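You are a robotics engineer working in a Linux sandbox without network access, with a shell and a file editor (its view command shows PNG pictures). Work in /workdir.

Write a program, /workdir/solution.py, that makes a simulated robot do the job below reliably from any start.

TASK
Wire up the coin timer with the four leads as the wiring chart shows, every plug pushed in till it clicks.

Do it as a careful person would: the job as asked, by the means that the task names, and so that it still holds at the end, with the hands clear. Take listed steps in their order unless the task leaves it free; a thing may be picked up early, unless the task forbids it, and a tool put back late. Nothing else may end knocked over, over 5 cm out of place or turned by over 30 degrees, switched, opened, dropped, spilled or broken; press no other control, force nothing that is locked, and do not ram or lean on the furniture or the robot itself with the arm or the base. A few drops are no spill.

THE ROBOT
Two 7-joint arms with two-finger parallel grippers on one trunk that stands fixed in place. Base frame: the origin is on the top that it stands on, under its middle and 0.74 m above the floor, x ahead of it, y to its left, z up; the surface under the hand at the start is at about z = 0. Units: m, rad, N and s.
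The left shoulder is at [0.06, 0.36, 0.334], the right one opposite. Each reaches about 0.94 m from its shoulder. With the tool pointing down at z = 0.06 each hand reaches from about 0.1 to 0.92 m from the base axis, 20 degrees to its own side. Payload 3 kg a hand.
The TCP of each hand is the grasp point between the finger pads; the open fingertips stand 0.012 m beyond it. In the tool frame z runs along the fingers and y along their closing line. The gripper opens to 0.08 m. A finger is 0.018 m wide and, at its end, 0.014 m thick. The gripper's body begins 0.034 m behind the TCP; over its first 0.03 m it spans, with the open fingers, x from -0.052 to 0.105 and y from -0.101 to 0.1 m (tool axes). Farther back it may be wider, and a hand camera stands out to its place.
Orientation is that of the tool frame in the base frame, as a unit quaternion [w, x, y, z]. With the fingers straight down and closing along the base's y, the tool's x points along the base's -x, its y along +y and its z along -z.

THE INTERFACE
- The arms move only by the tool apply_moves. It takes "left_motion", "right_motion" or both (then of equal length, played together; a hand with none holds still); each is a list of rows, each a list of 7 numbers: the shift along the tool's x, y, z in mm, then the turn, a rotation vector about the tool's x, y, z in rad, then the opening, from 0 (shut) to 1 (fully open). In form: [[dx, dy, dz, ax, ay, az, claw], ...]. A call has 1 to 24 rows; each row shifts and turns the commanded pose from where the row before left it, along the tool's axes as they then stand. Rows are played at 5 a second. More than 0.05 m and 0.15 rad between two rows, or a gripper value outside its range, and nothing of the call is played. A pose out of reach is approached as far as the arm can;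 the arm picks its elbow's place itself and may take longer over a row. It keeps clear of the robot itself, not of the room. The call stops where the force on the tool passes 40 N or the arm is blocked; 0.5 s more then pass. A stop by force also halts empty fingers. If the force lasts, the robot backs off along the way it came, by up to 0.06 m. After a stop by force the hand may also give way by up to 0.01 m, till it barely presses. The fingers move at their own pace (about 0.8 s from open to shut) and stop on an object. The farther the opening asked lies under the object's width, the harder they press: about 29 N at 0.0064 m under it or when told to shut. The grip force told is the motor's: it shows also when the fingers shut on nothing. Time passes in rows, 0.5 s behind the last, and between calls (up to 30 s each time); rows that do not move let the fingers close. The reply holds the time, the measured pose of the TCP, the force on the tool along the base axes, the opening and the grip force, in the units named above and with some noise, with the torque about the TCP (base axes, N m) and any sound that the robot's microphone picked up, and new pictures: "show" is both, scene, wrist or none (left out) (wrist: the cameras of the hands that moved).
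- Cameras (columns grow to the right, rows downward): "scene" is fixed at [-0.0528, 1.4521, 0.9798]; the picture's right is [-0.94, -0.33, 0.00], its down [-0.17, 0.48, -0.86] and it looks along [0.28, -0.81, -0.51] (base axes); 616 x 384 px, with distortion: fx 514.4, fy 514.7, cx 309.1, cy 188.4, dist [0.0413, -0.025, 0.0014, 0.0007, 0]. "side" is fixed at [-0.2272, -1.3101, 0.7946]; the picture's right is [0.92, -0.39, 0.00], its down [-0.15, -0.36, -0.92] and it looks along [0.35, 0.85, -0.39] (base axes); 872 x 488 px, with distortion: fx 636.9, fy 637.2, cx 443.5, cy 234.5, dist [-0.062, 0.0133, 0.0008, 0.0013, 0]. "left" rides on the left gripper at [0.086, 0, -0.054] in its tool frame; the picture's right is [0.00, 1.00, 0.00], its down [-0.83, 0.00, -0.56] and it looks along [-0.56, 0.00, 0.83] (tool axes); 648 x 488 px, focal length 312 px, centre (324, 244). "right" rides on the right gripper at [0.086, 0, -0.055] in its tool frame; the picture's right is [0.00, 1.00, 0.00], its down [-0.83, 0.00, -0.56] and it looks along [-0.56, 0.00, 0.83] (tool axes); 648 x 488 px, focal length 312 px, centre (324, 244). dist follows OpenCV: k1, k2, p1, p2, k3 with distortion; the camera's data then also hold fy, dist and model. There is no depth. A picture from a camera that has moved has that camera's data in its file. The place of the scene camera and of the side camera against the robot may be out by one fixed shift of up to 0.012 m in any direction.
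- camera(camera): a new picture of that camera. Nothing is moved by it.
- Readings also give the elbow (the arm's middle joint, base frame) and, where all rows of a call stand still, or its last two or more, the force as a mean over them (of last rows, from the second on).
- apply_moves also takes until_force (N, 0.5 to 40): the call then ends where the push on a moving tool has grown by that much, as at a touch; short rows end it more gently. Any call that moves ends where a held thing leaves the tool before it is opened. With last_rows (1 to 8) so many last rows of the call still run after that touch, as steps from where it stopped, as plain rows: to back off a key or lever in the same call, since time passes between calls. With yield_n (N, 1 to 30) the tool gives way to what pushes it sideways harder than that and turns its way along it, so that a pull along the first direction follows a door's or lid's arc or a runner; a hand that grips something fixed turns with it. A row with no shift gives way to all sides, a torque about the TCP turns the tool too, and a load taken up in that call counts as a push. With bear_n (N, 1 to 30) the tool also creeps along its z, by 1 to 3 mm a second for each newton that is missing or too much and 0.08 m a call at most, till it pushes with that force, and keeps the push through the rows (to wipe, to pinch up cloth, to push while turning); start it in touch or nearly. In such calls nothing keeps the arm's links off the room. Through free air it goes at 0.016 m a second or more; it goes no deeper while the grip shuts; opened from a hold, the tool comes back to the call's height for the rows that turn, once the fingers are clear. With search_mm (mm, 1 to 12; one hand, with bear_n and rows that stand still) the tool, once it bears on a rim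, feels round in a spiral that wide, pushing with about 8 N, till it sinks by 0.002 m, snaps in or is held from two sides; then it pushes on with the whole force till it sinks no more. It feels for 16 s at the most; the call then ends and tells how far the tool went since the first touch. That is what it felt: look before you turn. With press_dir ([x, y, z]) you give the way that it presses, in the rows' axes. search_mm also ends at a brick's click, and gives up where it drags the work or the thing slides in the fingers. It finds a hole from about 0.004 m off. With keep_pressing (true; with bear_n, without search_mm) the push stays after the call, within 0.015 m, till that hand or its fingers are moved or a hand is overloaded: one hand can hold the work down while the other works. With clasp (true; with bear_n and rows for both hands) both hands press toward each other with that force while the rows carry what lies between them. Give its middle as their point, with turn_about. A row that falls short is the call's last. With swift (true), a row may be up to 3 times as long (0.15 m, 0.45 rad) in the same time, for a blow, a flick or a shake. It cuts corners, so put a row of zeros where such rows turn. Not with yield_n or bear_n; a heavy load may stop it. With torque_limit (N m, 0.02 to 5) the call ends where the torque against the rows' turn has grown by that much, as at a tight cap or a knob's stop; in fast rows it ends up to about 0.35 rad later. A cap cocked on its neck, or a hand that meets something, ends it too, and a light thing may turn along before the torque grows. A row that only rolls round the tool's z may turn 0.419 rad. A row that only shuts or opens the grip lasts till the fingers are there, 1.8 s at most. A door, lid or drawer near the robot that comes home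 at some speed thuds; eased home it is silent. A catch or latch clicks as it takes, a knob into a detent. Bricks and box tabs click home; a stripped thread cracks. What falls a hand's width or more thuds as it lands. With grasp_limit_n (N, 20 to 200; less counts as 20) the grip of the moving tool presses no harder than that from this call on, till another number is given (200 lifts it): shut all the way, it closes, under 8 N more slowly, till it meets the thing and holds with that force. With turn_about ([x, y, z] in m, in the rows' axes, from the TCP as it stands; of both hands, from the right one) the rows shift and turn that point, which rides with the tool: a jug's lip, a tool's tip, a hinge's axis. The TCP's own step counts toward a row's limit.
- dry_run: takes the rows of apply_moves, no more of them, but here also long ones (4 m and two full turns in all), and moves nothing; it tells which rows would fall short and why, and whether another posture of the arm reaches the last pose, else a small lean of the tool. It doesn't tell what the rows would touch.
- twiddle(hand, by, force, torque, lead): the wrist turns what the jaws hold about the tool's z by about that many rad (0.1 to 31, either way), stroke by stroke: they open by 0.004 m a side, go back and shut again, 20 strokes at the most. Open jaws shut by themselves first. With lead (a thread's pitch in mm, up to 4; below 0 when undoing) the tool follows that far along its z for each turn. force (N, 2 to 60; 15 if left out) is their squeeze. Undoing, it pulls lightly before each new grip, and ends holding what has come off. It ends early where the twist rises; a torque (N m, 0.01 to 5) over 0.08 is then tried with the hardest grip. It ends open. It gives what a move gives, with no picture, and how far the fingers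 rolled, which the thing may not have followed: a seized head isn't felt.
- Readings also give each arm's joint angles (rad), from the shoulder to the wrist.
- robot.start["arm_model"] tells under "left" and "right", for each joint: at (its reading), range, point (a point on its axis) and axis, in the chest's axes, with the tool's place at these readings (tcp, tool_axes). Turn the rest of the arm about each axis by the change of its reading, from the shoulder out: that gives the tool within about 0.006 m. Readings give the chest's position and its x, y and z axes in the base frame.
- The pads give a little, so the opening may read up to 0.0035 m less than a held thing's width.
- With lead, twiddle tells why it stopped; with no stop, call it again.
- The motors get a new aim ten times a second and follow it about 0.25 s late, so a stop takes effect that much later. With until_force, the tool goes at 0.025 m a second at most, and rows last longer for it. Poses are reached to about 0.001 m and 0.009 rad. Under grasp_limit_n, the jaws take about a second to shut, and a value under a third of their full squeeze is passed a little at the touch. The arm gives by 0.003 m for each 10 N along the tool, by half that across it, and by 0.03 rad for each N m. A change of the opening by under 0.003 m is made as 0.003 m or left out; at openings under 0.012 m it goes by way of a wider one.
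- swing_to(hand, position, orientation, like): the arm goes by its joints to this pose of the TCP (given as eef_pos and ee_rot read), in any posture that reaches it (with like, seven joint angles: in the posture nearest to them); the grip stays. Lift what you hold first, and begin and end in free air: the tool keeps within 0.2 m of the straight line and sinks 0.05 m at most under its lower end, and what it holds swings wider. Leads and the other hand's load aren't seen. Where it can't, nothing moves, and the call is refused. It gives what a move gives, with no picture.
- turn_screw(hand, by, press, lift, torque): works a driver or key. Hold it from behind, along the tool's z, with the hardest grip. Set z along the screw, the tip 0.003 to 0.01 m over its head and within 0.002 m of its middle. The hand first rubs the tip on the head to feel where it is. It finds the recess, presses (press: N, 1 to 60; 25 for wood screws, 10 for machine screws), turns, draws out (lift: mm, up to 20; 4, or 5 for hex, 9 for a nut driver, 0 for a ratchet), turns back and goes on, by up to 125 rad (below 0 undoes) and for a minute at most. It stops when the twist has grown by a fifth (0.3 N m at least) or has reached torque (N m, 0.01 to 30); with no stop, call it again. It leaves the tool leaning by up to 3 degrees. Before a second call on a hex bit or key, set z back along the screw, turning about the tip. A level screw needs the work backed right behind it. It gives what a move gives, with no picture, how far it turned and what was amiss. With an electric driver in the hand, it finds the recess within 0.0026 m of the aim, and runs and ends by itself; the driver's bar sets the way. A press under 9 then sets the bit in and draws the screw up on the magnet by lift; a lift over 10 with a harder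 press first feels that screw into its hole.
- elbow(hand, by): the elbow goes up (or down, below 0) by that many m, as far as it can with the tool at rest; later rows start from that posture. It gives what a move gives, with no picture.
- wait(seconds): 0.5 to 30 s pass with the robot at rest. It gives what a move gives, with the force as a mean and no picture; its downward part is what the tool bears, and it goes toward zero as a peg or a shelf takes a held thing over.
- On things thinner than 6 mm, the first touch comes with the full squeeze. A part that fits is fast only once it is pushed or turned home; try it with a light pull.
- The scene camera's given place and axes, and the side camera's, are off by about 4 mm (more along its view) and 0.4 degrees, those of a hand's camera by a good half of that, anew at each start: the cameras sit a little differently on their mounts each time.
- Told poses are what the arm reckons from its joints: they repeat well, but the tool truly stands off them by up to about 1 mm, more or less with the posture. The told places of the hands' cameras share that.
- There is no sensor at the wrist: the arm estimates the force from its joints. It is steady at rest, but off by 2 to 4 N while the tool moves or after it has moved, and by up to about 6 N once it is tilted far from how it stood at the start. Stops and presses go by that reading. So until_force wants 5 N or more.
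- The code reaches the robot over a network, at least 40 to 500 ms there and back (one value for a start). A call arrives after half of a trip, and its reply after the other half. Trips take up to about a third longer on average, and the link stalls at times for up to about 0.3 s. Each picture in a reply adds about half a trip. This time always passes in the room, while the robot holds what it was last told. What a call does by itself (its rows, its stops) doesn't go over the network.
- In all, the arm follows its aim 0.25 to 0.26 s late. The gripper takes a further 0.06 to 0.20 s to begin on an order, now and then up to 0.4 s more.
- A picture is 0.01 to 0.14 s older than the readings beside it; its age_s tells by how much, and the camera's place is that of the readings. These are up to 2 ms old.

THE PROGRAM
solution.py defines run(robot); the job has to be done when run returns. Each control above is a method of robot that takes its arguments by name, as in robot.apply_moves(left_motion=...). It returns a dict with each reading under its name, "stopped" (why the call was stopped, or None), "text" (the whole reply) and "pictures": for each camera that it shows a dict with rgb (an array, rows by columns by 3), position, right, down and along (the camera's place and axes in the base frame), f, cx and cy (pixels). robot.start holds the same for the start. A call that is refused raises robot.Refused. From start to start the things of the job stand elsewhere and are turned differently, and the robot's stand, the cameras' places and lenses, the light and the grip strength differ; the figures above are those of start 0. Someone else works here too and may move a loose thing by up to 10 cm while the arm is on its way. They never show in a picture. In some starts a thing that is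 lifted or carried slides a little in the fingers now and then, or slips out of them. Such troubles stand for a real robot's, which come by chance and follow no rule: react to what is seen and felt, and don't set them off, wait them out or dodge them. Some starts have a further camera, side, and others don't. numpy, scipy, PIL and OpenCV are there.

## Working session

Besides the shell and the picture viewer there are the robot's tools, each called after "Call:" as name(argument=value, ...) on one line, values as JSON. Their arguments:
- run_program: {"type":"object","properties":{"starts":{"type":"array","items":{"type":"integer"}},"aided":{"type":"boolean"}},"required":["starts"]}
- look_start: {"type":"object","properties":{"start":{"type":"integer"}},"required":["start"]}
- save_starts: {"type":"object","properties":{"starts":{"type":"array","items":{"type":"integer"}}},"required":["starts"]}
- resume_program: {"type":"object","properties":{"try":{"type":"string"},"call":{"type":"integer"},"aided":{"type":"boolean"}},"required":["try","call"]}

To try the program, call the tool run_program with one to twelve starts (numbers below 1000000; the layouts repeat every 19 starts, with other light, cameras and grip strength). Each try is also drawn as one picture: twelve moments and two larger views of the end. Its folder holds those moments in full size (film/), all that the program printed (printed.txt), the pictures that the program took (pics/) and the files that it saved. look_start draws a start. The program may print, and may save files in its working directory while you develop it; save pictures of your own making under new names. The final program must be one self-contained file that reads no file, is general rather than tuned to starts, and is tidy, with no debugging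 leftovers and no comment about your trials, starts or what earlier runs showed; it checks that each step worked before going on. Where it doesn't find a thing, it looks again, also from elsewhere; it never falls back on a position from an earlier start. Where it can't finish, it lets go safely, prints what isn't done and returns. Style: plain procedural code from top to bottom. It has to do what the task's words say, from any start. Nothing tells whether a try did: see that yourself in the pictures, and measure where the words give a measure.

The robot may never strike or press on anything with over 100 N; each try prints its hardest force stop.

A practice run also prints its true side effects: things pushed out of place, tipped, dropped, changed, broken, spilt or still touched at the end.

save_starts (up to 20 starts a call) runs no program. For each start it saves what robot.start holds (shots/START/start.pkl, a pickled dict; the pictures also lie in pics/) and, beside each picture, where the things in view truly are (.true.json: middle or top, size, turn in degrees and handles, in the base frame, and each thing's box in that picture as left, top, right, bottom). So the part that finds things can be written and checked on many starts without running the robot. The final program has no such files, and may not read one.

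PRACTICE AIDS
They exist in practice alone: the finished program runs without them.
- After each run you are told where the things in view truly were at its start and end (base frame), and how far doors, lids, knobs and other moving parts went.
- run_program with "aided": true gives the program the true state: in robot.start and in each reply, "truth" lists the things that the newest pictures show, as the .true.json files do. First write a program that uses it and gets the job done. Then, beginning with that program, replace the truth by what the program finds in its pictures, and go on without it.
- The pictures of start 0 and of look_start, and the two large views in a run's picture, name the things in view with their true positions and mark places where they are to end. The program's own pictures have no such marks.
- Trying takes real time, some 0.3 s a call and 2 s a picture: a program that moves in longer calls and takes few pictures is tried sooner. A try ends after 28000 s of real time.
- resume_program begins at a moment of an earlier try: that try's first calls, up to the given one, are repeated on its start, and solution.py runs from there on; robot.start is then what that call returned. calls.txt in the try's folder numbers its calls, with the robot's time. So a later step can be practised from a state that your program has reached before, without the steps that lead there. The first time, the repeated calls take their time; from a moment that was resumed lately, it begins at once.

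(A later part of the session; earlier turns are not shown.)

Call:
run_program(starts=[126,127,128,129,130,131,132,143,148,154,160,162], aided=false)

```text
start 126: the program ran to its end; ended at 937 s after 385 calls; force stops 0; side effects: none; picture: runs/031_start126/film.png
truly, at the start (base frame, m): green lead middle [0.269, 0.354, 0.003]; green plug middle [0.321, 0.469, 0.007], turned -53.0 degrees; green plug middle [0.393, 0.373, 0.007], turned -53.0 degrees; red lead middle [0.248, 0.146, 0.003]; red plug middle [0.367, 0.182, 0.007], turned -102.0 degrees; red plug middle [0.342, 0.065, 0.007], turned -105.0 degrees; blue lead middle [0.262, 0.076, 0.004]; blue plug middle [0.381, 0.114, 0.007], turned -101.0 degrees; blue plug middle [0.357, -0.003, 0.007], turned -101.0 degrees; yellow lead middle [0.169, -0.131, 0.003]; yellow plug middle [0.269, -0.054, 0.007], turned -81.0 degrees; yellow plug middle [0.288, -0.172, 0.007], turned -81.0 degrees; wiring chart middle [0.639, 0.099, 0.163], turned -88.0 degrees; desk bell middle [0.89, -0.01, 0.031], turned -90.0 degrees; tall bamboo middle [0.365, -0.28, 0.099], turned -55.0 degrees
truly, at the end (base frame, m): green lead middle [0.326, 0.071, 0.02]; green plug middle [0.428, 0.164, 0.042], turned -90.0 degrees; green plug middle [0.428, -0.022, 0.042], turned -90.0 degrees; red lead middle [0.328, 0.31, 0.017]; red plug middle [0.426, 0.405, 0.042], turned -91.0 degrees; red plug middle [0.426, 0.212, 0.042], turned -91.0 degrees; blue lead middle [0.326, -0.028, 0.02]; blue plug middle [0.426, 0.068, 0.042], turned -90.0 degrees; blue plug middle [0.426, -0.125, 0.042], turned -91.0 degrees; yellow lead middle [0.325, 0.21, 0.021]; yellow plug middle [0.428, 0.302, 0.042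], turned -90.0 degrees; yellow plug middle [0.428, 0.116, 0.042], turned -90.0 degrees; wiring chart middle [0.639, 0.099, 0.163], turned -88.0 degrees
All four leads are plugged in.

start 127: the program ran to its end; ended at 976 s after 390 calls; force stops 0; side effects: none; picture: runs/031_start127/film.png
truly, at the start (base frame, m): green lead middle [0.274, 0.387, 0.003]; green plug middle [0.363, 0.476, 0.007], turned -73.0 degrees; green plug middle [0.397, 0.361, 0.007], turned -73.0 degrees; red lead middle [0.263, 0.213, 0.003]; red plug middle [0.359, 0.292, 0.007], turned -80.0 degrees; red plug middle [0.38, 0.174, 0.007], turned -80.0 degrees; blue lead middle [0.237, 0.14, 0.004]; blue plug middle [0.317, 0.233, 0.007], turned -70.0 degrees; blue plug middle [0.362, 0.122, 0.007], turned -69.0 degrees; yellow lead middle [0.195, -0.078, 0.003]; yellow plug middle [0.31, -0.028, 0.007], turned -95.0 degrees; yellow plug middle [0.3, -0.148, 0.007], turned -95.0 degrees; wiring chart middle [0.634, 0.126, 0.163], turned -95.0 degrees
truly, at the end (base frame, m): green lead middle [0.326, 0.071, 0.021]; green plug middle [0.428, 0.164, 0.042], turned -90.0 degrees; green plug middle [0.428, -0.022, 0.042], turned -90.0 degrees; red lead middle [0.326, 0.31, 0.02]; red plug middle [0.426, 0.405, 0.042], turned -90.0 degrees; red plug middle [0.426, 0.212, 0.042], turned -90.0 degrees; blue lead middle [0.327, -0.028, 0.018]; blue plug middle [0.426, 0.068, 0.042], turned -90.0 degrees; blue plug middle [0.426, -0.125, 0.042], turned -89.0 degrees; yellow lead middle [0.326, 0.21, 0.019]; yellow plug middle [0.428, 0.302, 0.042], turned -90.0 degrees; yellow plug middle [0.428, 0.116, 0.042], turned -90.0 degrees; wiring chart middle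 [0.634, 0.126, 0.163], turned -95.0 degrees; pine sprig middle [0.368, -0.714, 0.07], turned -90.0 degrees; sprig stand middle [0.33, -0.75, 0.014], turned -90.0 degrees
All four leads are plugged in.

start 128: the program ran to its end; ended at 785 s after 326 calls; force stops 0; side effects: none; picture: runs/031_start128/film.png
truly, at the start (base frame, m): green lead middle [0.263, 0.33, 0.003]; green plug middle [0.347, 0.428, 0.007], turned -67.0 degrees; green plug middle [0.384, 0.315, 0.007], turned -66.0 degrees; red lead middle [0.254, 0.204, 0.004]; red plug middle [0.365, 0.236, 0.007], turned -109.0 degrees; red plug middle [0.351, 0.111, 0.007], turned -114.0 degrees; blue lead middle [0.293, -0.019, 0.003]; blue plug middle [0.393, 0.055, 0.007], turned -82.0 degrees; blue plug middle [0.409, -0.064, 0.007], turned -82.0 degrees; yellow lead middle [0.267, -0.191, 0.003]; yellow plug middle [0.388, -0.157, 0.007], turned -103.0 degrees; yellow plug middle [0.361, -0.274, 0.007], turned -103.0 degrees; wiring chart middle [0.635, 0.124, 0.163], turned -95.0 degrees; desk bell middle [0.89, -0.06, 0.031], turned -90.0 degrees
truly, at the end (base frame, m): green lead middle [0.326, 0.021, 0.02]; green plug middle [0.428, 0.114, 0.042], turned -90.0 degrees; green plug middle [0.428, -0.072, 0.042], turned -90.0 degrees; red lead middle [0.326, 0.259, 0.02]; red plug middle [0.426, 0.355, 0.042], turned -90.0 degrees; red plug middle [0.426, 0.162, 0.042], turned -91.0 degrees; blue lead middle [0.326, -0.079, 0.02]; blue plug middle [0.426, 0.018, 0.042], turned -90.0 degrees; blue plug middle [0.426, -0.175, 0.042], turned -90.0 degrees; yellow lead middle [0.325, 0.159, 0.021]; yellow plug middle [0.428, 0.252, 0.042], turned -90.0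 degrees; yellow plug middle [0.428, 0.066, 0.042], turned -90.0 degrees; pine sprig middle [0.368, -0.764, 0.07], turned -90.0 degrees; wiring chart middle [0.635, 0.124, 0.163], turned -95.0 degrees; sprig stand middle [0.33, -0.8, 0.014], turned -90.0 degrees
All four leads are plugged in.

start 129: the program ran to its end; ended at 775 s after 366 calls; force stops 0; side effects: none; picture: runs/031_start129/film.png
truly, at the start (base frame, m): green lead middle [0.232, 0.359, 0.003]; green plug middle [0.357, 0.341, 0.007], turned -127.0 degrees; green plug middle [0.285, 0.245, 0.007], turned -127.0 degrees; red lead middle [0.298, 0.21, 0.003]; red plug middle [0.409, 0.265, 0.007], turned -93.0 degrees; red plug middle [0.403, 0.145, 0.007], turned -93.0 degrees; blue lead middle [0.222, 0.029, 0.003]; blue plug middle [0.319, 0.107, 0.007], turned -80.0 degrees; blue plug middle [0.34, -0.011, 0.007], turned -80.0 degrees; yellow lead middle [0.202, -0.143, 0.003]; yellow plug middle [0.292, -0.055, 0.007], turned -74.0 degrees; yellow plug middle [0.325, -0.17, 0.007], turned -74.0 degrees; wiring chart middle [0.639, 0.14, 0.163], turned -91.0 degrees
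truly, at the end (base frame, m): green lead middle [0.326, 0.071, 0.018]; green plug middle [0.428, 0.164, 0.042], turned -90.0 degrees; green plug middle [0.428, -0.022, 0.042], turned -90.0 degrees; red lead middle [0.326, 0.309, 0.02]; red plug middle [0.426, 0.405, 0.042], turned -90.0 degrees; red plug middle [0.426, 0.212, 0.042], turned -90.0 degrees; blue lead middle [0.326, -0.029, 0.02]; blue plug middle [0.426, 0.068, 0.042], turned -90.0 degrees; blue plug middle [0.426, -0.125, 0.042], turned -90.0 degrees; yellow lead middle [0.326, 0.209, 0.02]; yellow plug middle [0.428, 0.302, 0.042], turned -90.0 degrees; yellow plug middle [0.428, 0.116, 0.042], turned -90.0 degrees; wiring chart middle [0.639, 0.14, 0.163], turned -91.0 degrees; chestnut jelly bar middle [0.29, 0.79, 0.012], turned -95.0 degrees
All four leads are plugged in.

start 130: the program ran to its end; ended at 941 s after 425 calls; force stops 0; side effects: none; picture: runs/031_start130/film.png
truly, at the start (base frame, m): green lead middle [0.239, 0.275, 0.004]; green plug middle [0.291, 0.389, 0.007], turned -53.0 degrees; green plug middle [0.363, 0.293, 0.007], turned -53.0 degrees; red lead middle [0.219, 0.203, 0.004]; red plug middle [0.341, 0.22, 0.007], turned -110.0 degrees; red plug middle [0.3, 0.108, 0.007], turned -111.0 degrees; blue lead middle [0.28, 0.065, 0.003]; blue plug middle [0.346, 0.17, 0.007], turned -61.0 degrees; blue plug middle [0.404, 0.065, 0.007], turned -61.0 degrees; yellow lead middle [0.189, -0.143, 0.003]; yellow plug middle [0.312, -0.115, 0.007], turned -106.0 degrees; yellow plug middle [0.279, -0.231, 0.007], turned -106.0 degrees; wiring chart middle [0.63, 0.095, 0.163], turned -91.0 degrees; tall bamboo middle [0.365, -0.33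, 0.099], turned -55.0 degrees; desk bell middle [0.89, -0.06, 0.031], turned -90.0 degrees
truly, at the end (base frame, m): green lead middle [0.325, 0.02, 0.021]; green plug middle [0.428, 0.114, 0.042], turned -90.0 degrees; green plug middle [0.428, -0.072, 0.042], turned -90.0 degrees; red lead middle [0.326, 0.258, 0.02]; red plug middle [0.426, 0.355, 0.042], turned -91.0 degrees; red plug middle [0.426, 0.162, 0.042], turned -90.0 degrees; blue lead middle [0.327, -0.078, 0.02]; blue plug middle [0.426, 0.018, 0.042], turned -90.0 degrees; blue plug middle [0.426, -0.175, 0.043], turned -90.0 degrees; yellow lead middle [0.326, 0.161, 0.019]; yellow plug middle [0.428, 0.252, 0.042], turned -90.0 degrees; yellow plug middle [0.428, 0.066, 0.042], turned -90.0 degrees; pine sprig middle [0.368, -0.764, 0.07], turned -90.0 degrees; wiring chart middle [0.63, 0.095, 0.163], turned -91.0 degrees; sprig stand middle [0.33, -0.8, 0.014], turned -90.0 degrees
All four leads are plugged in.

start 131: the program ran to its end; ended at 946 s after 426 calls; force stops 0; side effects: none; picture: runs/031_start131/film.png
truly, at the start (base frame, m): green lead middle [0.141, 0.167, 0.004]; green plug middle [0.232, 0.251, 0.007], turned -75.0 degrees; green plug middle [0.264, 0.135, 0.007], turned -78.0 degrees; red lead middle [0.222, 0.106, 0.004]; red plug middle [0.337, 0.182, 0.007], turned -80.0 degrees; red plug middle [0.321, 0.062, 0.007], turned -76.0 degrees; blue lead middle [0.19, 0.006, 0.004]; blue plug middle [0.313, -0.006, 0.007], turned -126.0 degrees; blue plug middle [0.246, -0.106, 0.007], turned -126.0 degrees; yellow lead middle [0.181, -0.18, 0.003]; yellow plug middle [0.306, -0.199, 0.007], turned -127.0 degrees; yellow plug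 middle [0.234, -0.295, 0.007], turned -127.0 degrees; wiring chart middle [0.595, 0.106, 0.163], turned -89.0 degrees; desk bell middle [0.84, -0.11, 0.031], turned -90.0 degrees
truly, at the end (base frame, m): green lead middle [0.276, -0.03, 0.019]; green plug middle [0.378, 0.064, 0.042], turned -90.0 degrees; green plug middle [0.378, -0.122, 0.042], turned -90.0 degrees; red lead middle [0.277, 0.208, 0.018]; red plug middle [0.376, 0.305, 0.042], turned -90.0 degrees; red plug middle [0.376, 0.112, 0.042], turned -91.0 degrees; blue lead middle [0.277, -0.125, 0.02]; blue plug middle [0.376, -0.032, 0.042], turned -89.0 degrees; blue plug middle [0.376, -0.225, 0.042], turned -90.0 degrees; yellow lead middle [0.276, 0.109, 0.02]; yellow plug middle [0.378, 0.202, 0.042], turned -90.0 degrees; yellow plug middle [0.378, 0.016, 0.042], turned -90.0 degrees; pine sprig middle [0.318, -0.814, 0.07], turned -90.0 degrees; wiring chart middle [0.595, 0.106, 0.163], turned -89.0 degrees; sprig stand middle [0.28, -0.85, 0.014], turned -90.0 degrees; ornament base middle [0.29, -0.65, 0.034], turned -90.0 degrees
All four leads are plugged in.

start 132: the program ran to its end; ended at 1037 s after 449 calls; force stops 1, the hardest at 40 N; side effects: none; picture: runs/031_start132/film.png
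truly, at the start (base frame, m): green lead middle [0.29, 0.436, 0.003]; green plug middle [0.403, 0.489, 0.007], turned -93.0 degrees; green plug middle [0.396, 0.369, 0.007], turned -93.0 degrees; red lead middle [0.273, 0.036, 0.004]; red plug middle [0.321, 0.146, 0.007], turned -54.0 degrees; red plug middle [0.4, 0.055, 0.007], turned -56.0 degrees; blue lead middle [0.268, 0.02, 0.003]; blue plug middle [0.361, 0.109, 0.007], turned -71.0 degrees; blue plug middle [0.385, -0.01, 0.007], turned -74.0 degrees; yellow lead middle [0.277, -0.111, 0.003]; yellow plug middle [0.402, -0.105, 0.007], turned -116.0 degrees; yellow plug middle [0.35, -0.213, 0.007], turned -116.0 degrees; wiring chart middle [0.636, 0.121, 0.163], turned -95.0 degrees
truly, at the end (base frame, m): green lead middle [0.327, 0.071, 0.018]; green plug middle [0.428, 0.164, 0.042], turned -90.0 degrees; green plug middle [0.428, -0.022, 0.042], turned -90.0 degrees; red lead middle [0.327, 0.31, 0.018]; red plug middle [0.426, 0.405, 0.042], turned -91.0 degrees; red plug middle [0.426, 0.212, 0.042], turned -91.0 degrees; blue lead middle [0.327, -0.029, 0.02]; blue plug middle [0.426, 0.068, 0.042], turned -89.0 degrees; blue plug middle [0.426, -0.125, 0.042], turned -90.0 degrees; yellow lead middle [0.326, 0.209, 0.019]; yellow plug middle [0.428, 0.302, 0.042], turned -90.0 degrees; yellow plug middle [0.428, 0.116, 0.042], turned -90.0 degrees; wiring chart middle [0.636, 0.121, 0.163], turned -95.0 degrees; pine sprig middle [0.368, -0.714, 0.07], turned -90.0 degrees; sprig stand middle [0.33, -0.75, 0.014], turned -90.0 degrees
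All four leads are plugged in.

start 143: the program ran to its end; ended at 1003 s after 427 calls; force stops 0; side effects: none; picture: runs/031_start143/film.png
truly, at the start (base frame, m): green lead middle [0.266, 0.387, 0.003]; green plug middle [0.391, 0.376, 0.007], turned -123.0 degrees; green plug middle [0.326, 0.276, 0.007], turned -123.0 degrees; red lead middle [0.26, 0.078, 0.003]; red plug middle [0.326, 0.183, 0.007], turned -61.0 degrees; red plug middle [0.384, 0.078, 0.007], turned -61.0 degrees; blue lead middle [0.274, -0.125, 0.004]; blue plug middle [0.331, -0.014, 0.007], turned -56.0 degrees; blue plug middle [0.397, -0.114, 0.007], turned -56.0 degrees; yellow lead middle [0.247, -0.194, 0.003]; yellow plug middle [0.372, -0.184, 0.007], turned -113.0 degrees; yellow plug middle [0.324, -0.294, 0.007], turned -113.0 degrees; wiring chart middle [0.64, 0.056, 0.163], turned -88.0 degrees; tall bamboo middle [0.365, -0.38, 0.099], turned -55.0 degrees; short bamboo middle [0.365, -0.435, 0.069], turned -140.0 degrees; purple kale rosette middle [0.29, -0.395, 0.044], turned -90.0 degrees
truly, at the end (base frame, m): green lead middle [0.325, -0.026, 0.024]; green plug middle [0.428, 0.064, 0.042], turned -90.0 degrees; green plug middle [0.428, -0.122, 0.042], turned -90.0 degrees; red lead middle [0.327, 0.208, 0.018]; red plug middle [0.426, 0.305, 0.042], turned -91.0 degrees; red plug middle [0.426, 0.112, 0.042], turned -91.0 degrees; blue lead middle [0.326, -0.129, 0.02]; blue plug middle [0.426, -0.032, 0.042], turned -90.0 degrees; blue plug middle [0.426, -0.225, 0.042], turned -90.0 degrees; yellow lead middle [0.328, 0.118, 0.021]; yellow plug middle [0.428, 0.202, 0.042], turned -91.0 degrees; yellow plug middle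 [0.428, 0.016, 0.042], turned -90.0 degrees; pine sprig middle [0.368, -0.814, 0.07], turned -90.0 degrees; wiring chart middle [0.64, 0.056, 0.163], turned -88.0 degrees; sprig stand middle [0.33, -0.85, 0.014], turned -90.0 degrees; ornament base middle [0.34, -0.65, 0.034], turned -90.0 degrees
All four leads are plugged in.

start 148: the program ran to its end; ended at 1064 s after 451 calls; force stops 0; side effects: none; picture: runs/031_start148/film.png
truly, at the start (base frame, m): green lead middle [0.232, 0.359, 0.003]; green plug middle [0.357, 0.341, 0.007], turned -127.0 degrees; green plug middle [0.285, 0.245, 0.007], turned -127.0 degrees; red lead middle [0.298, 0.21, 0.003]; red plug middle [0.409, 0.265, 0.007], turned -93.0 degrees; red plug middle [0.403, 0.145, 0.007], turned -93.0 degrees; blue lead middle [0.222, 0.03, 0.003]; blue plug middle [0.319, 0.107, 0.007], turned -80.0 degrees; blue plug middle [0.34, -0.011, 0.007], turned -80.0 degrees; yellow lead middle [0.202, -0.143, 0.003]; yellow plug middle [0.292, -0.055, 0.007], turned -74.0 degrees; yellow plug middle [0.325, -0.17, 0.007], turned -74.0 degrees; wiring chart middle [0.639, 0.141, 0.163], turned -91.0 degrees; desk bell middle [0.89, -0.01, 0.031], turned -90.0 degrees
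truly, at the end (base frame, m): green lead middle [0.325, 0.072, 0.021]; green plug middle [0.428, 0.164, 0.042], turned -90.0 degrees; green plug middle [0.428, -0.022, 0.042], turned -89.0 degrees; red lead middle [0.326, 0.308, 0.021]; red plug middle [0.426, 0.405, 0.042], turned -89.0 degrees; red plug middle [0.426, 0.212, 0.042], turned -89.0 degrees; blue lead middle [0.326, -0.03, 0.02]; blue plug middle [0.426, 0.068, 0.042], turned -89.0 degrees; blue plug middle [0.426, -0.125, 0.042], turned -90.0 degrees; yellow lead middle [0.326, 0.209, 0.02]; yellow plug middle [0.428, 0.302, 0.042], turned -90.0 degrees; yellow plug middle [0.428, 0.116, 0.042], turned -90.0 degrees; wiring chart middle [0.639, 0.141, 0.163], turned -91.0 degrees; chestnut jelly bar middle [0.29, 0.79, 0.012], turned -95.0 degrees
All four leads are plugged in.

start 154: the program ran to its end; ended at 1246 s after 509 calls; force stops 0; side effects: none; picture: runs/031_start154/film.png
truly, at the start (base frame, m): green lead middle [0.281, 0.363, 0.003]; green plug middle [0.377, 0.444, 0.007], turned -79.0 degrees; green plug middle [0.401, 0.326, 0.007], turned -79.0 degrees; red lead middle [0.219, 0.161, 0.004]; red plug middle [0.327, 0.208, 0.007], turned -98.0 degrees; red plug middle [0.326, 0.086, 0.007], turned -101.0 degrees; blue lead middle [0.26, 0.06, 0.003]; blue plug middle [0.345, 0.154, 0.007], turned -72.0 degrees; blue plug middle [0.38, 0.039, 0.007], turned -72.0 degrees; yellow lead middle [0.287, -0.085, 0.003]; yellow plug middle [0.404, -0.038, 0.007], turned -97.0 degrees; yellow plug middle [0.39, -0.157, 0.007], turned -97.0 degrees; wiring chart middle [0.615, 0.005, 0.163], turned -90.0 degrees; tall bamboo middle [0.365, -0.33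, 0.099], turned -55.0 degrees
truly, at the end (base frame, m): green lead middle [0.325, 0.022, 0.022]; green plug middle [0.428, 0.114, 0.042], turned -90.0 degrees; green plug middle [0.428, -0.072, 0.042], turned -90.0 degrees; red lead middle [0.328, 0.254, 0.015]; red plug middle [0.426, 0.355, 0.042], turned -91.0 degrees; red plug middle [0.426, 0.162, 0.042], turned -91.0 degrees; blue lead middle [0.326, -0.078, 0.021]; blue plug middle [0.426, 0.018, 0.042], turned -90.0 degrees; blue plug middle [0.426, -0.175, 0.042], turned -90.0 degrees; yellow lead middle [0.327, 0.165, 0.02]; yellow plug middle [0.428, 0.252, 0.042], turned -90.0 degrees; yellow plug middle [0.428, 0.066, 0.042], turned -90.0 degrees; pine sprig middle [0.368, -0.764, 0.07], turned -90.0 degrees; wiring chart middle [0.615, 0.005, 0.163], turned -90.0 degrees; sprig stand middle [0.33, -0.8, 0.014], turned -90.0 degrees
All four leads are plugged in.

start 160: the program ran to its end; ended at 1155 s after 503 calls; force stops 0; side effects: none; picture: runs/031_start160/film.png
truly, at the start (base frame, m): green lead middle [0.279, 0.432, 0.003]; green plug middle [0.385, 0.5, 0.007], turned -86.0 degrees; green plug middle [0.394, 0.38, 0.007], turned -86.0 degrees; red lead middle [0.283, 0.183, 0.004]; red plug middle [0.392, 0.223, 0.007], turned -93.0 degrees; red plug middle [0.387, 0.103, 0.007], turned -93.0 degrees; blue lead middle [0.281, 0.07, 0.003]; blue plug middle [0.385, 0.139, 0.007], turned -85.0 degrees; blue plug middle [0.394, 0.019, 0.007], turned -85.0 degrees; yellow lead middle [0.187, 0.046, 0.003]; yellow plug middle [0.294, 0.112, 0.007], turned -88.0 degrees; yellow plug middle [0.301, -0.008, 0.007], turned -87.0 degrees; wiring chart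 middle [0.637, 0.134, 0.163], turned -92.0 degrees; chestnut jelly bar middle [0.29, 0.84, 0.012], turned -95.0 degrees
truly, at the end (base frame, m): green lead middle [0.326, 0.121, 0.02]; green plug middle [0.428, 0.214, 0.042], turned -90.0 degrees; green plug middle [0.428, 0.028, 0.042], turned -90.0 degrees; red lead middle [0.328, 0.369, 0.019]; red plug middle [0.426, 0.455, 0.043], turned -90.0 degrees; red plug middle [0.426, 0.262, 0.042], turned -90.0 degrees; blue lead middle [0.326, 0.022, 0.02]; blue plug middle [0.426, 0.118, 0.042], turned -90.0 degrees; blue plug middle [0.426, -0.075, 0.042], turned -89.0 degrees; yellow lead middle [0.348, 0.272, 0.029]; yellow plug middle [0.428, 0.352, 0.042], turned 90.0 degrees; yellow plug middle [0.428, 0.166, 0.042], turned 90.0 degrees; wiring chart middle [0.637, 0.134, 0.163], turned -92.0 degrees
All four leads are plugged in.

start 162: the program ran to its end; ended at 1083 s after 433 calls; force stops 0; side effects: none; picture: runs/031_start162/film.png
truly, at the start (base frame, m): green lead middle [0.266, 0.387, 0.003]; green plug middle [0.391, 0.376, 0.007], turned -123.0 degrees; green plug middle [0.326, 0.276, 0.007], turned -123.0 degrees; red lead middle [0.26, 0.078, 0.003]; red plug middle [0.326, 0.183, 0.007], turned -61.0 degrees; red plug middle [0.384, 0.078, 0.007], turned -61.0 degrees; blue lead middle [0.274, -0.125, 0.004]; blue plug middle [0.331, -0.014, 0.007], turned -56.0 degrees; blue plug middle [0.397, -0.114, 0.007], turned -56.0 degrees; yellow lead middle [0.247, -0.194, 0.003]; yellow plug middle [0.372, -0.184, 0.007], turned -113.0 degrees; yellow plug middle [0.324, -0.294, 0.007], turned -113.0 degrees; wiring chart middle [0.64, 0.056, 0.163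], turned -88.0 degrees; tall bamboo middle [0.365, -0.38, 0.099], turned -55.0 degrees; short bamboo middle [0.365, -0.435, 0.069], turned -140.0 degrees; purple kale rosette middle [0.29, -0.395, 0.044], turned -90.0 degrees
truly, at the end (base frame, m): green lead middle [0.325, -0.029, 0.021]; green plug middle [0.428, 0.064, 0.042], turned -90.0 degrees; green plug middle [0.428, -0.122, 0.042], turned -90.0 degrees; red lead middle [0.327, 0.21, 0.018]; red plug middle [0.426, 0.305, 0.042], turned -91.0 degrees; red plug middle [0.426, 0.112, 0.042], turned -91.0 degrees; blue lead middle [0.326, -0.128, 0.021]; blue plug middle [0.426, -0.032, 0.042], turned -89.0 degrees; blue plug middle [0.426, -0.225, 0.042], turned -90.0 degrees; yellow lead middle [0.327, 0.11, 0.018]; yellow plug middle [0.428, 0.202, 0.042], turned -90.0 degrees; yellow plug middle [0.428, 0.016, 0.042], turned -90.0 degrees; pine sprig middle [0.368, -0.814, 0.07], turned -90.0 degrees; wiring chart middle [0.64, 0.056, 0.163], turned -88.0 degrees; sprig stand middle [0.33, -0.85, 0.014], turned -90.0 degrees; ornament base middle [0.34, -0.65, 0.034], turned -90.0 degrees
All four leads are plugged in.
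```

View /workdir/runs/031_start160/film.png

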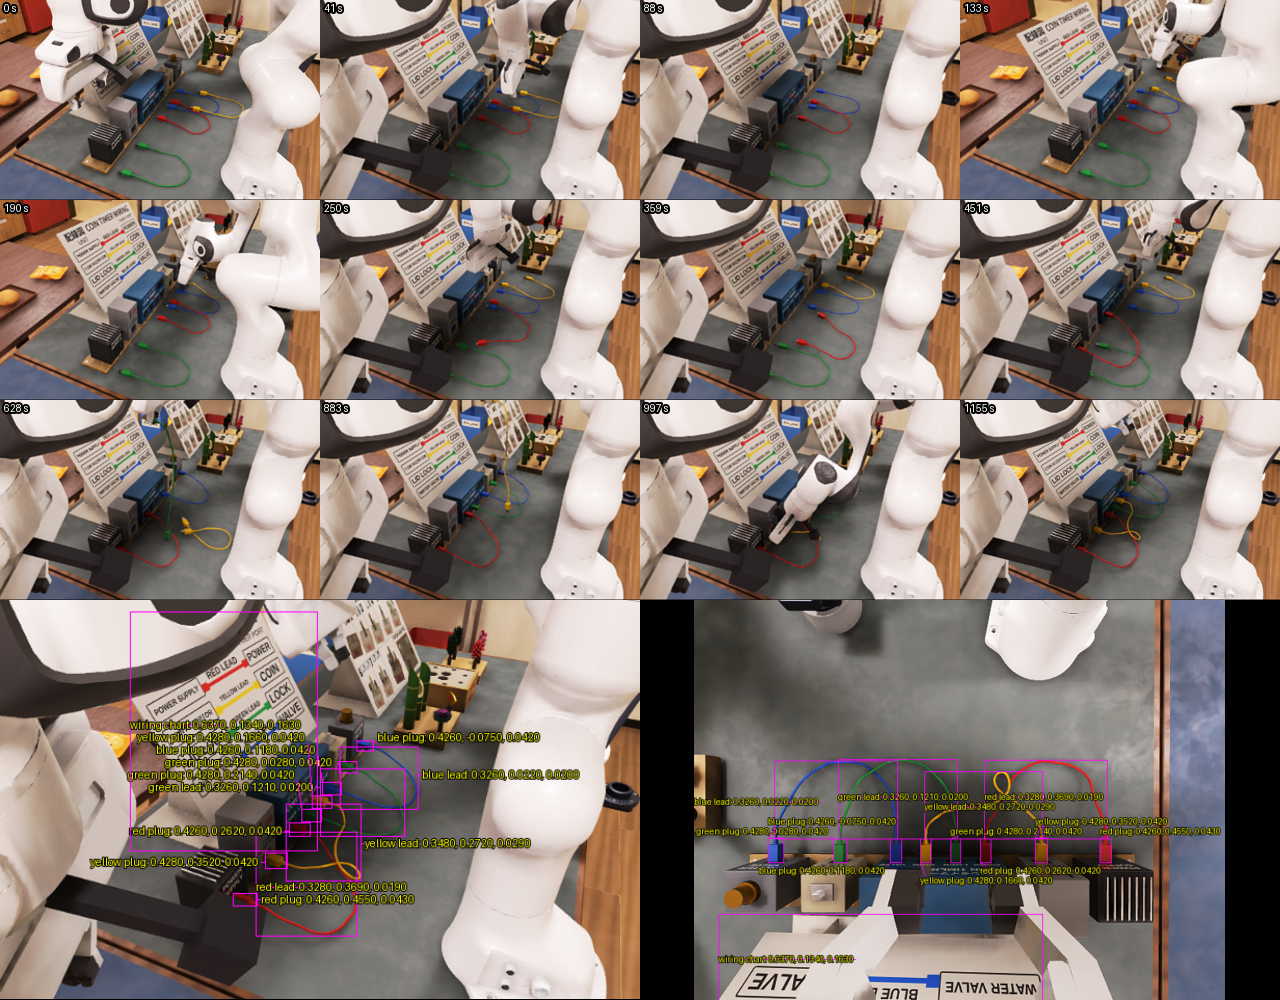

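```bash
cd /workdir; ls runs/031_start160/pics/*.png | tail -4; python3 - <<'E'
import glob,cv2,numpy as np
ims=[]
for d in sorted(glob.glob('runs/03[01]_start*')):
    f=sorted(glob.glob(d+'/pics/*.png'))[-1]
    im=cv2.imread(f)[60:400]
    im=cv2.resize(im,None,fx=.62,fy=.62,interpolation=cv2.INTER_AREA)
    cv2.putText(im,d[-3:],(4,18),0,.6,(255,255,255),2)
    ims.append(im)
cv2.imwrite('dev/ends.png',np.vstack([np.hstack(ims[i:i+4]) for i in range(0,24,4)]))
f=sorted(glob.glob('runs/031_start160/pics/*.png'))[-1]
cv2.imwrite('dev/e160.png',cv2.resize(cv2.imread(f)[100:380,60:600],None,fx=2.2,fy=2.2,interpolation=cv2.INTER_CUBIC))
E
```

```text
runs/031_start160/pics/464_right.png
runs/031_start160/pics/469_right.png
runs/031_start160/pics/482_right.png
runs/031_start160/pics/555_right.png
```

View /workdir/dev/e160.png

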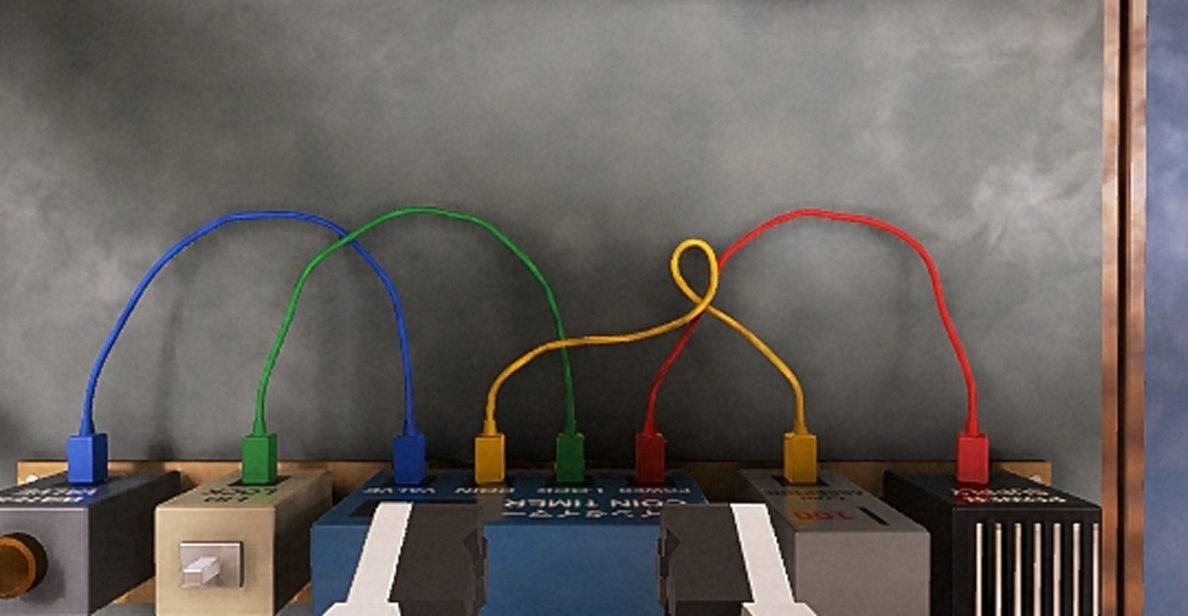

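View /workdir/dev/ends.png

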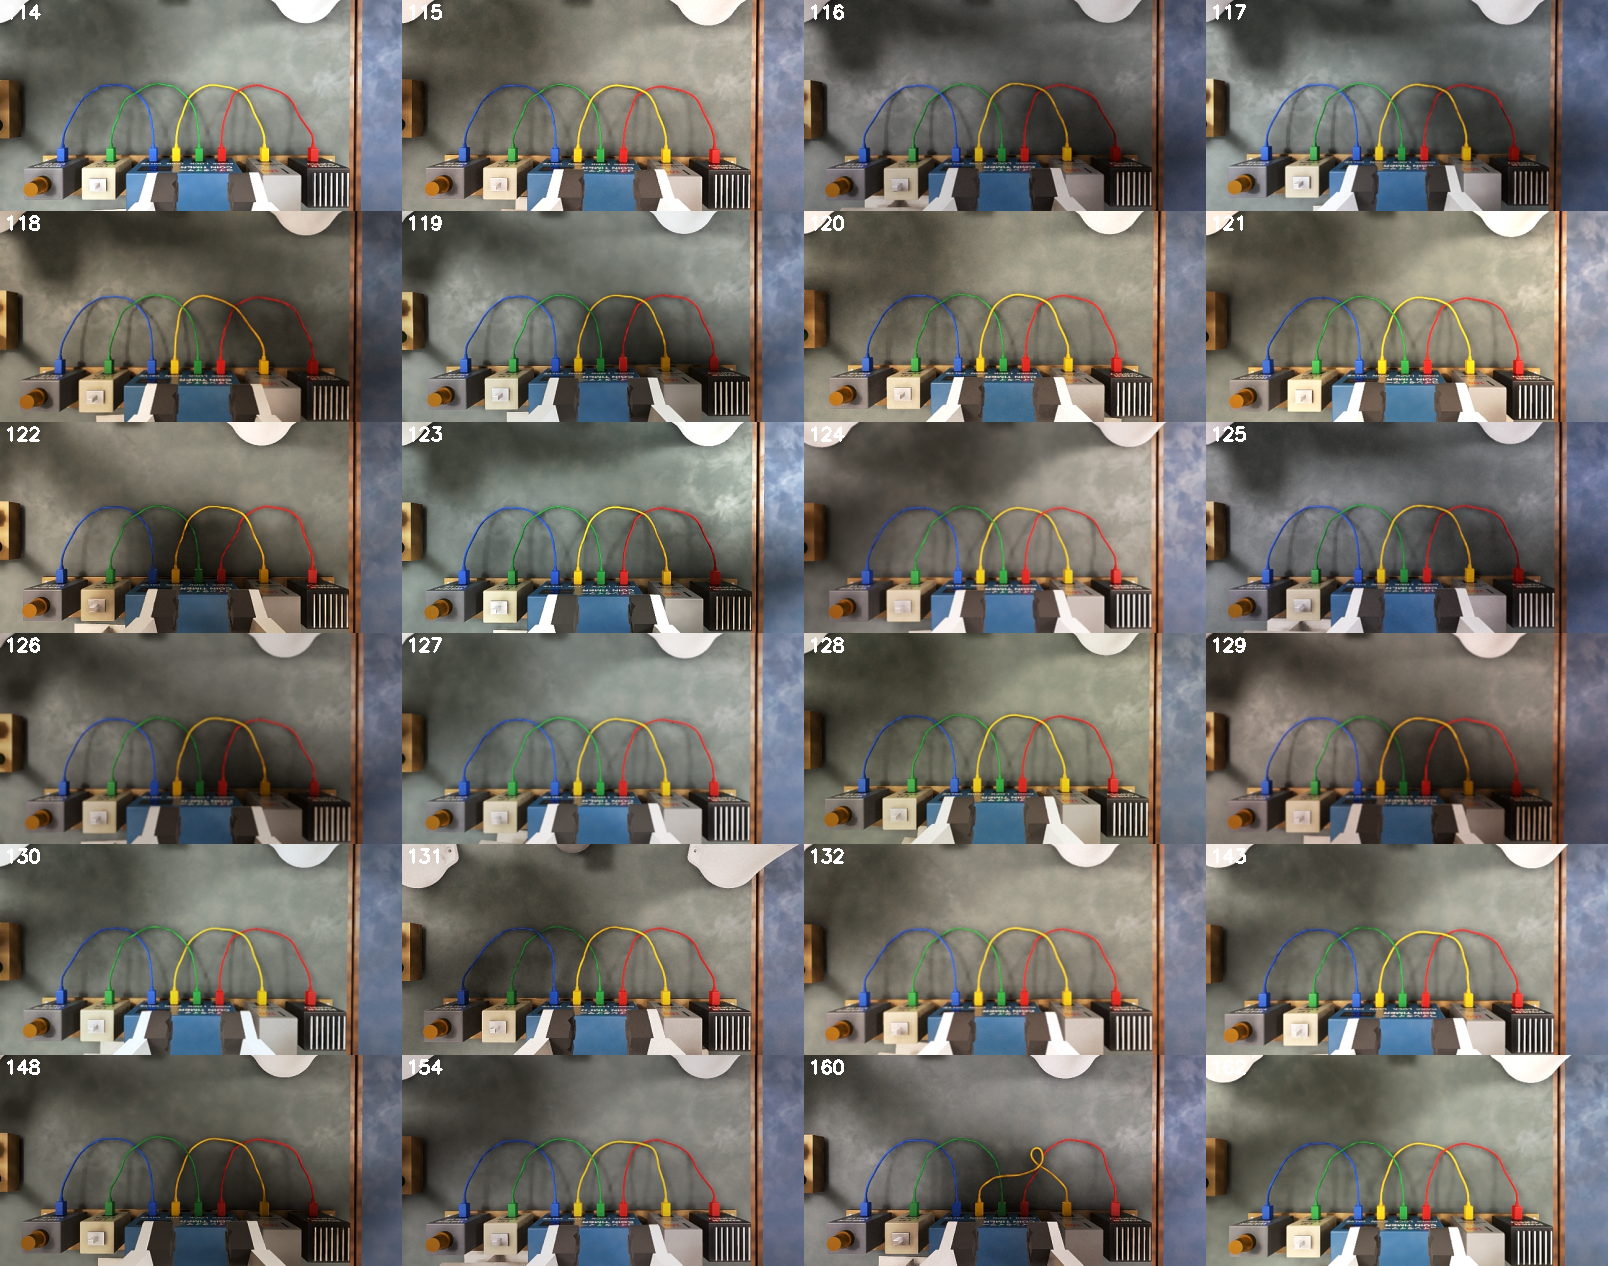

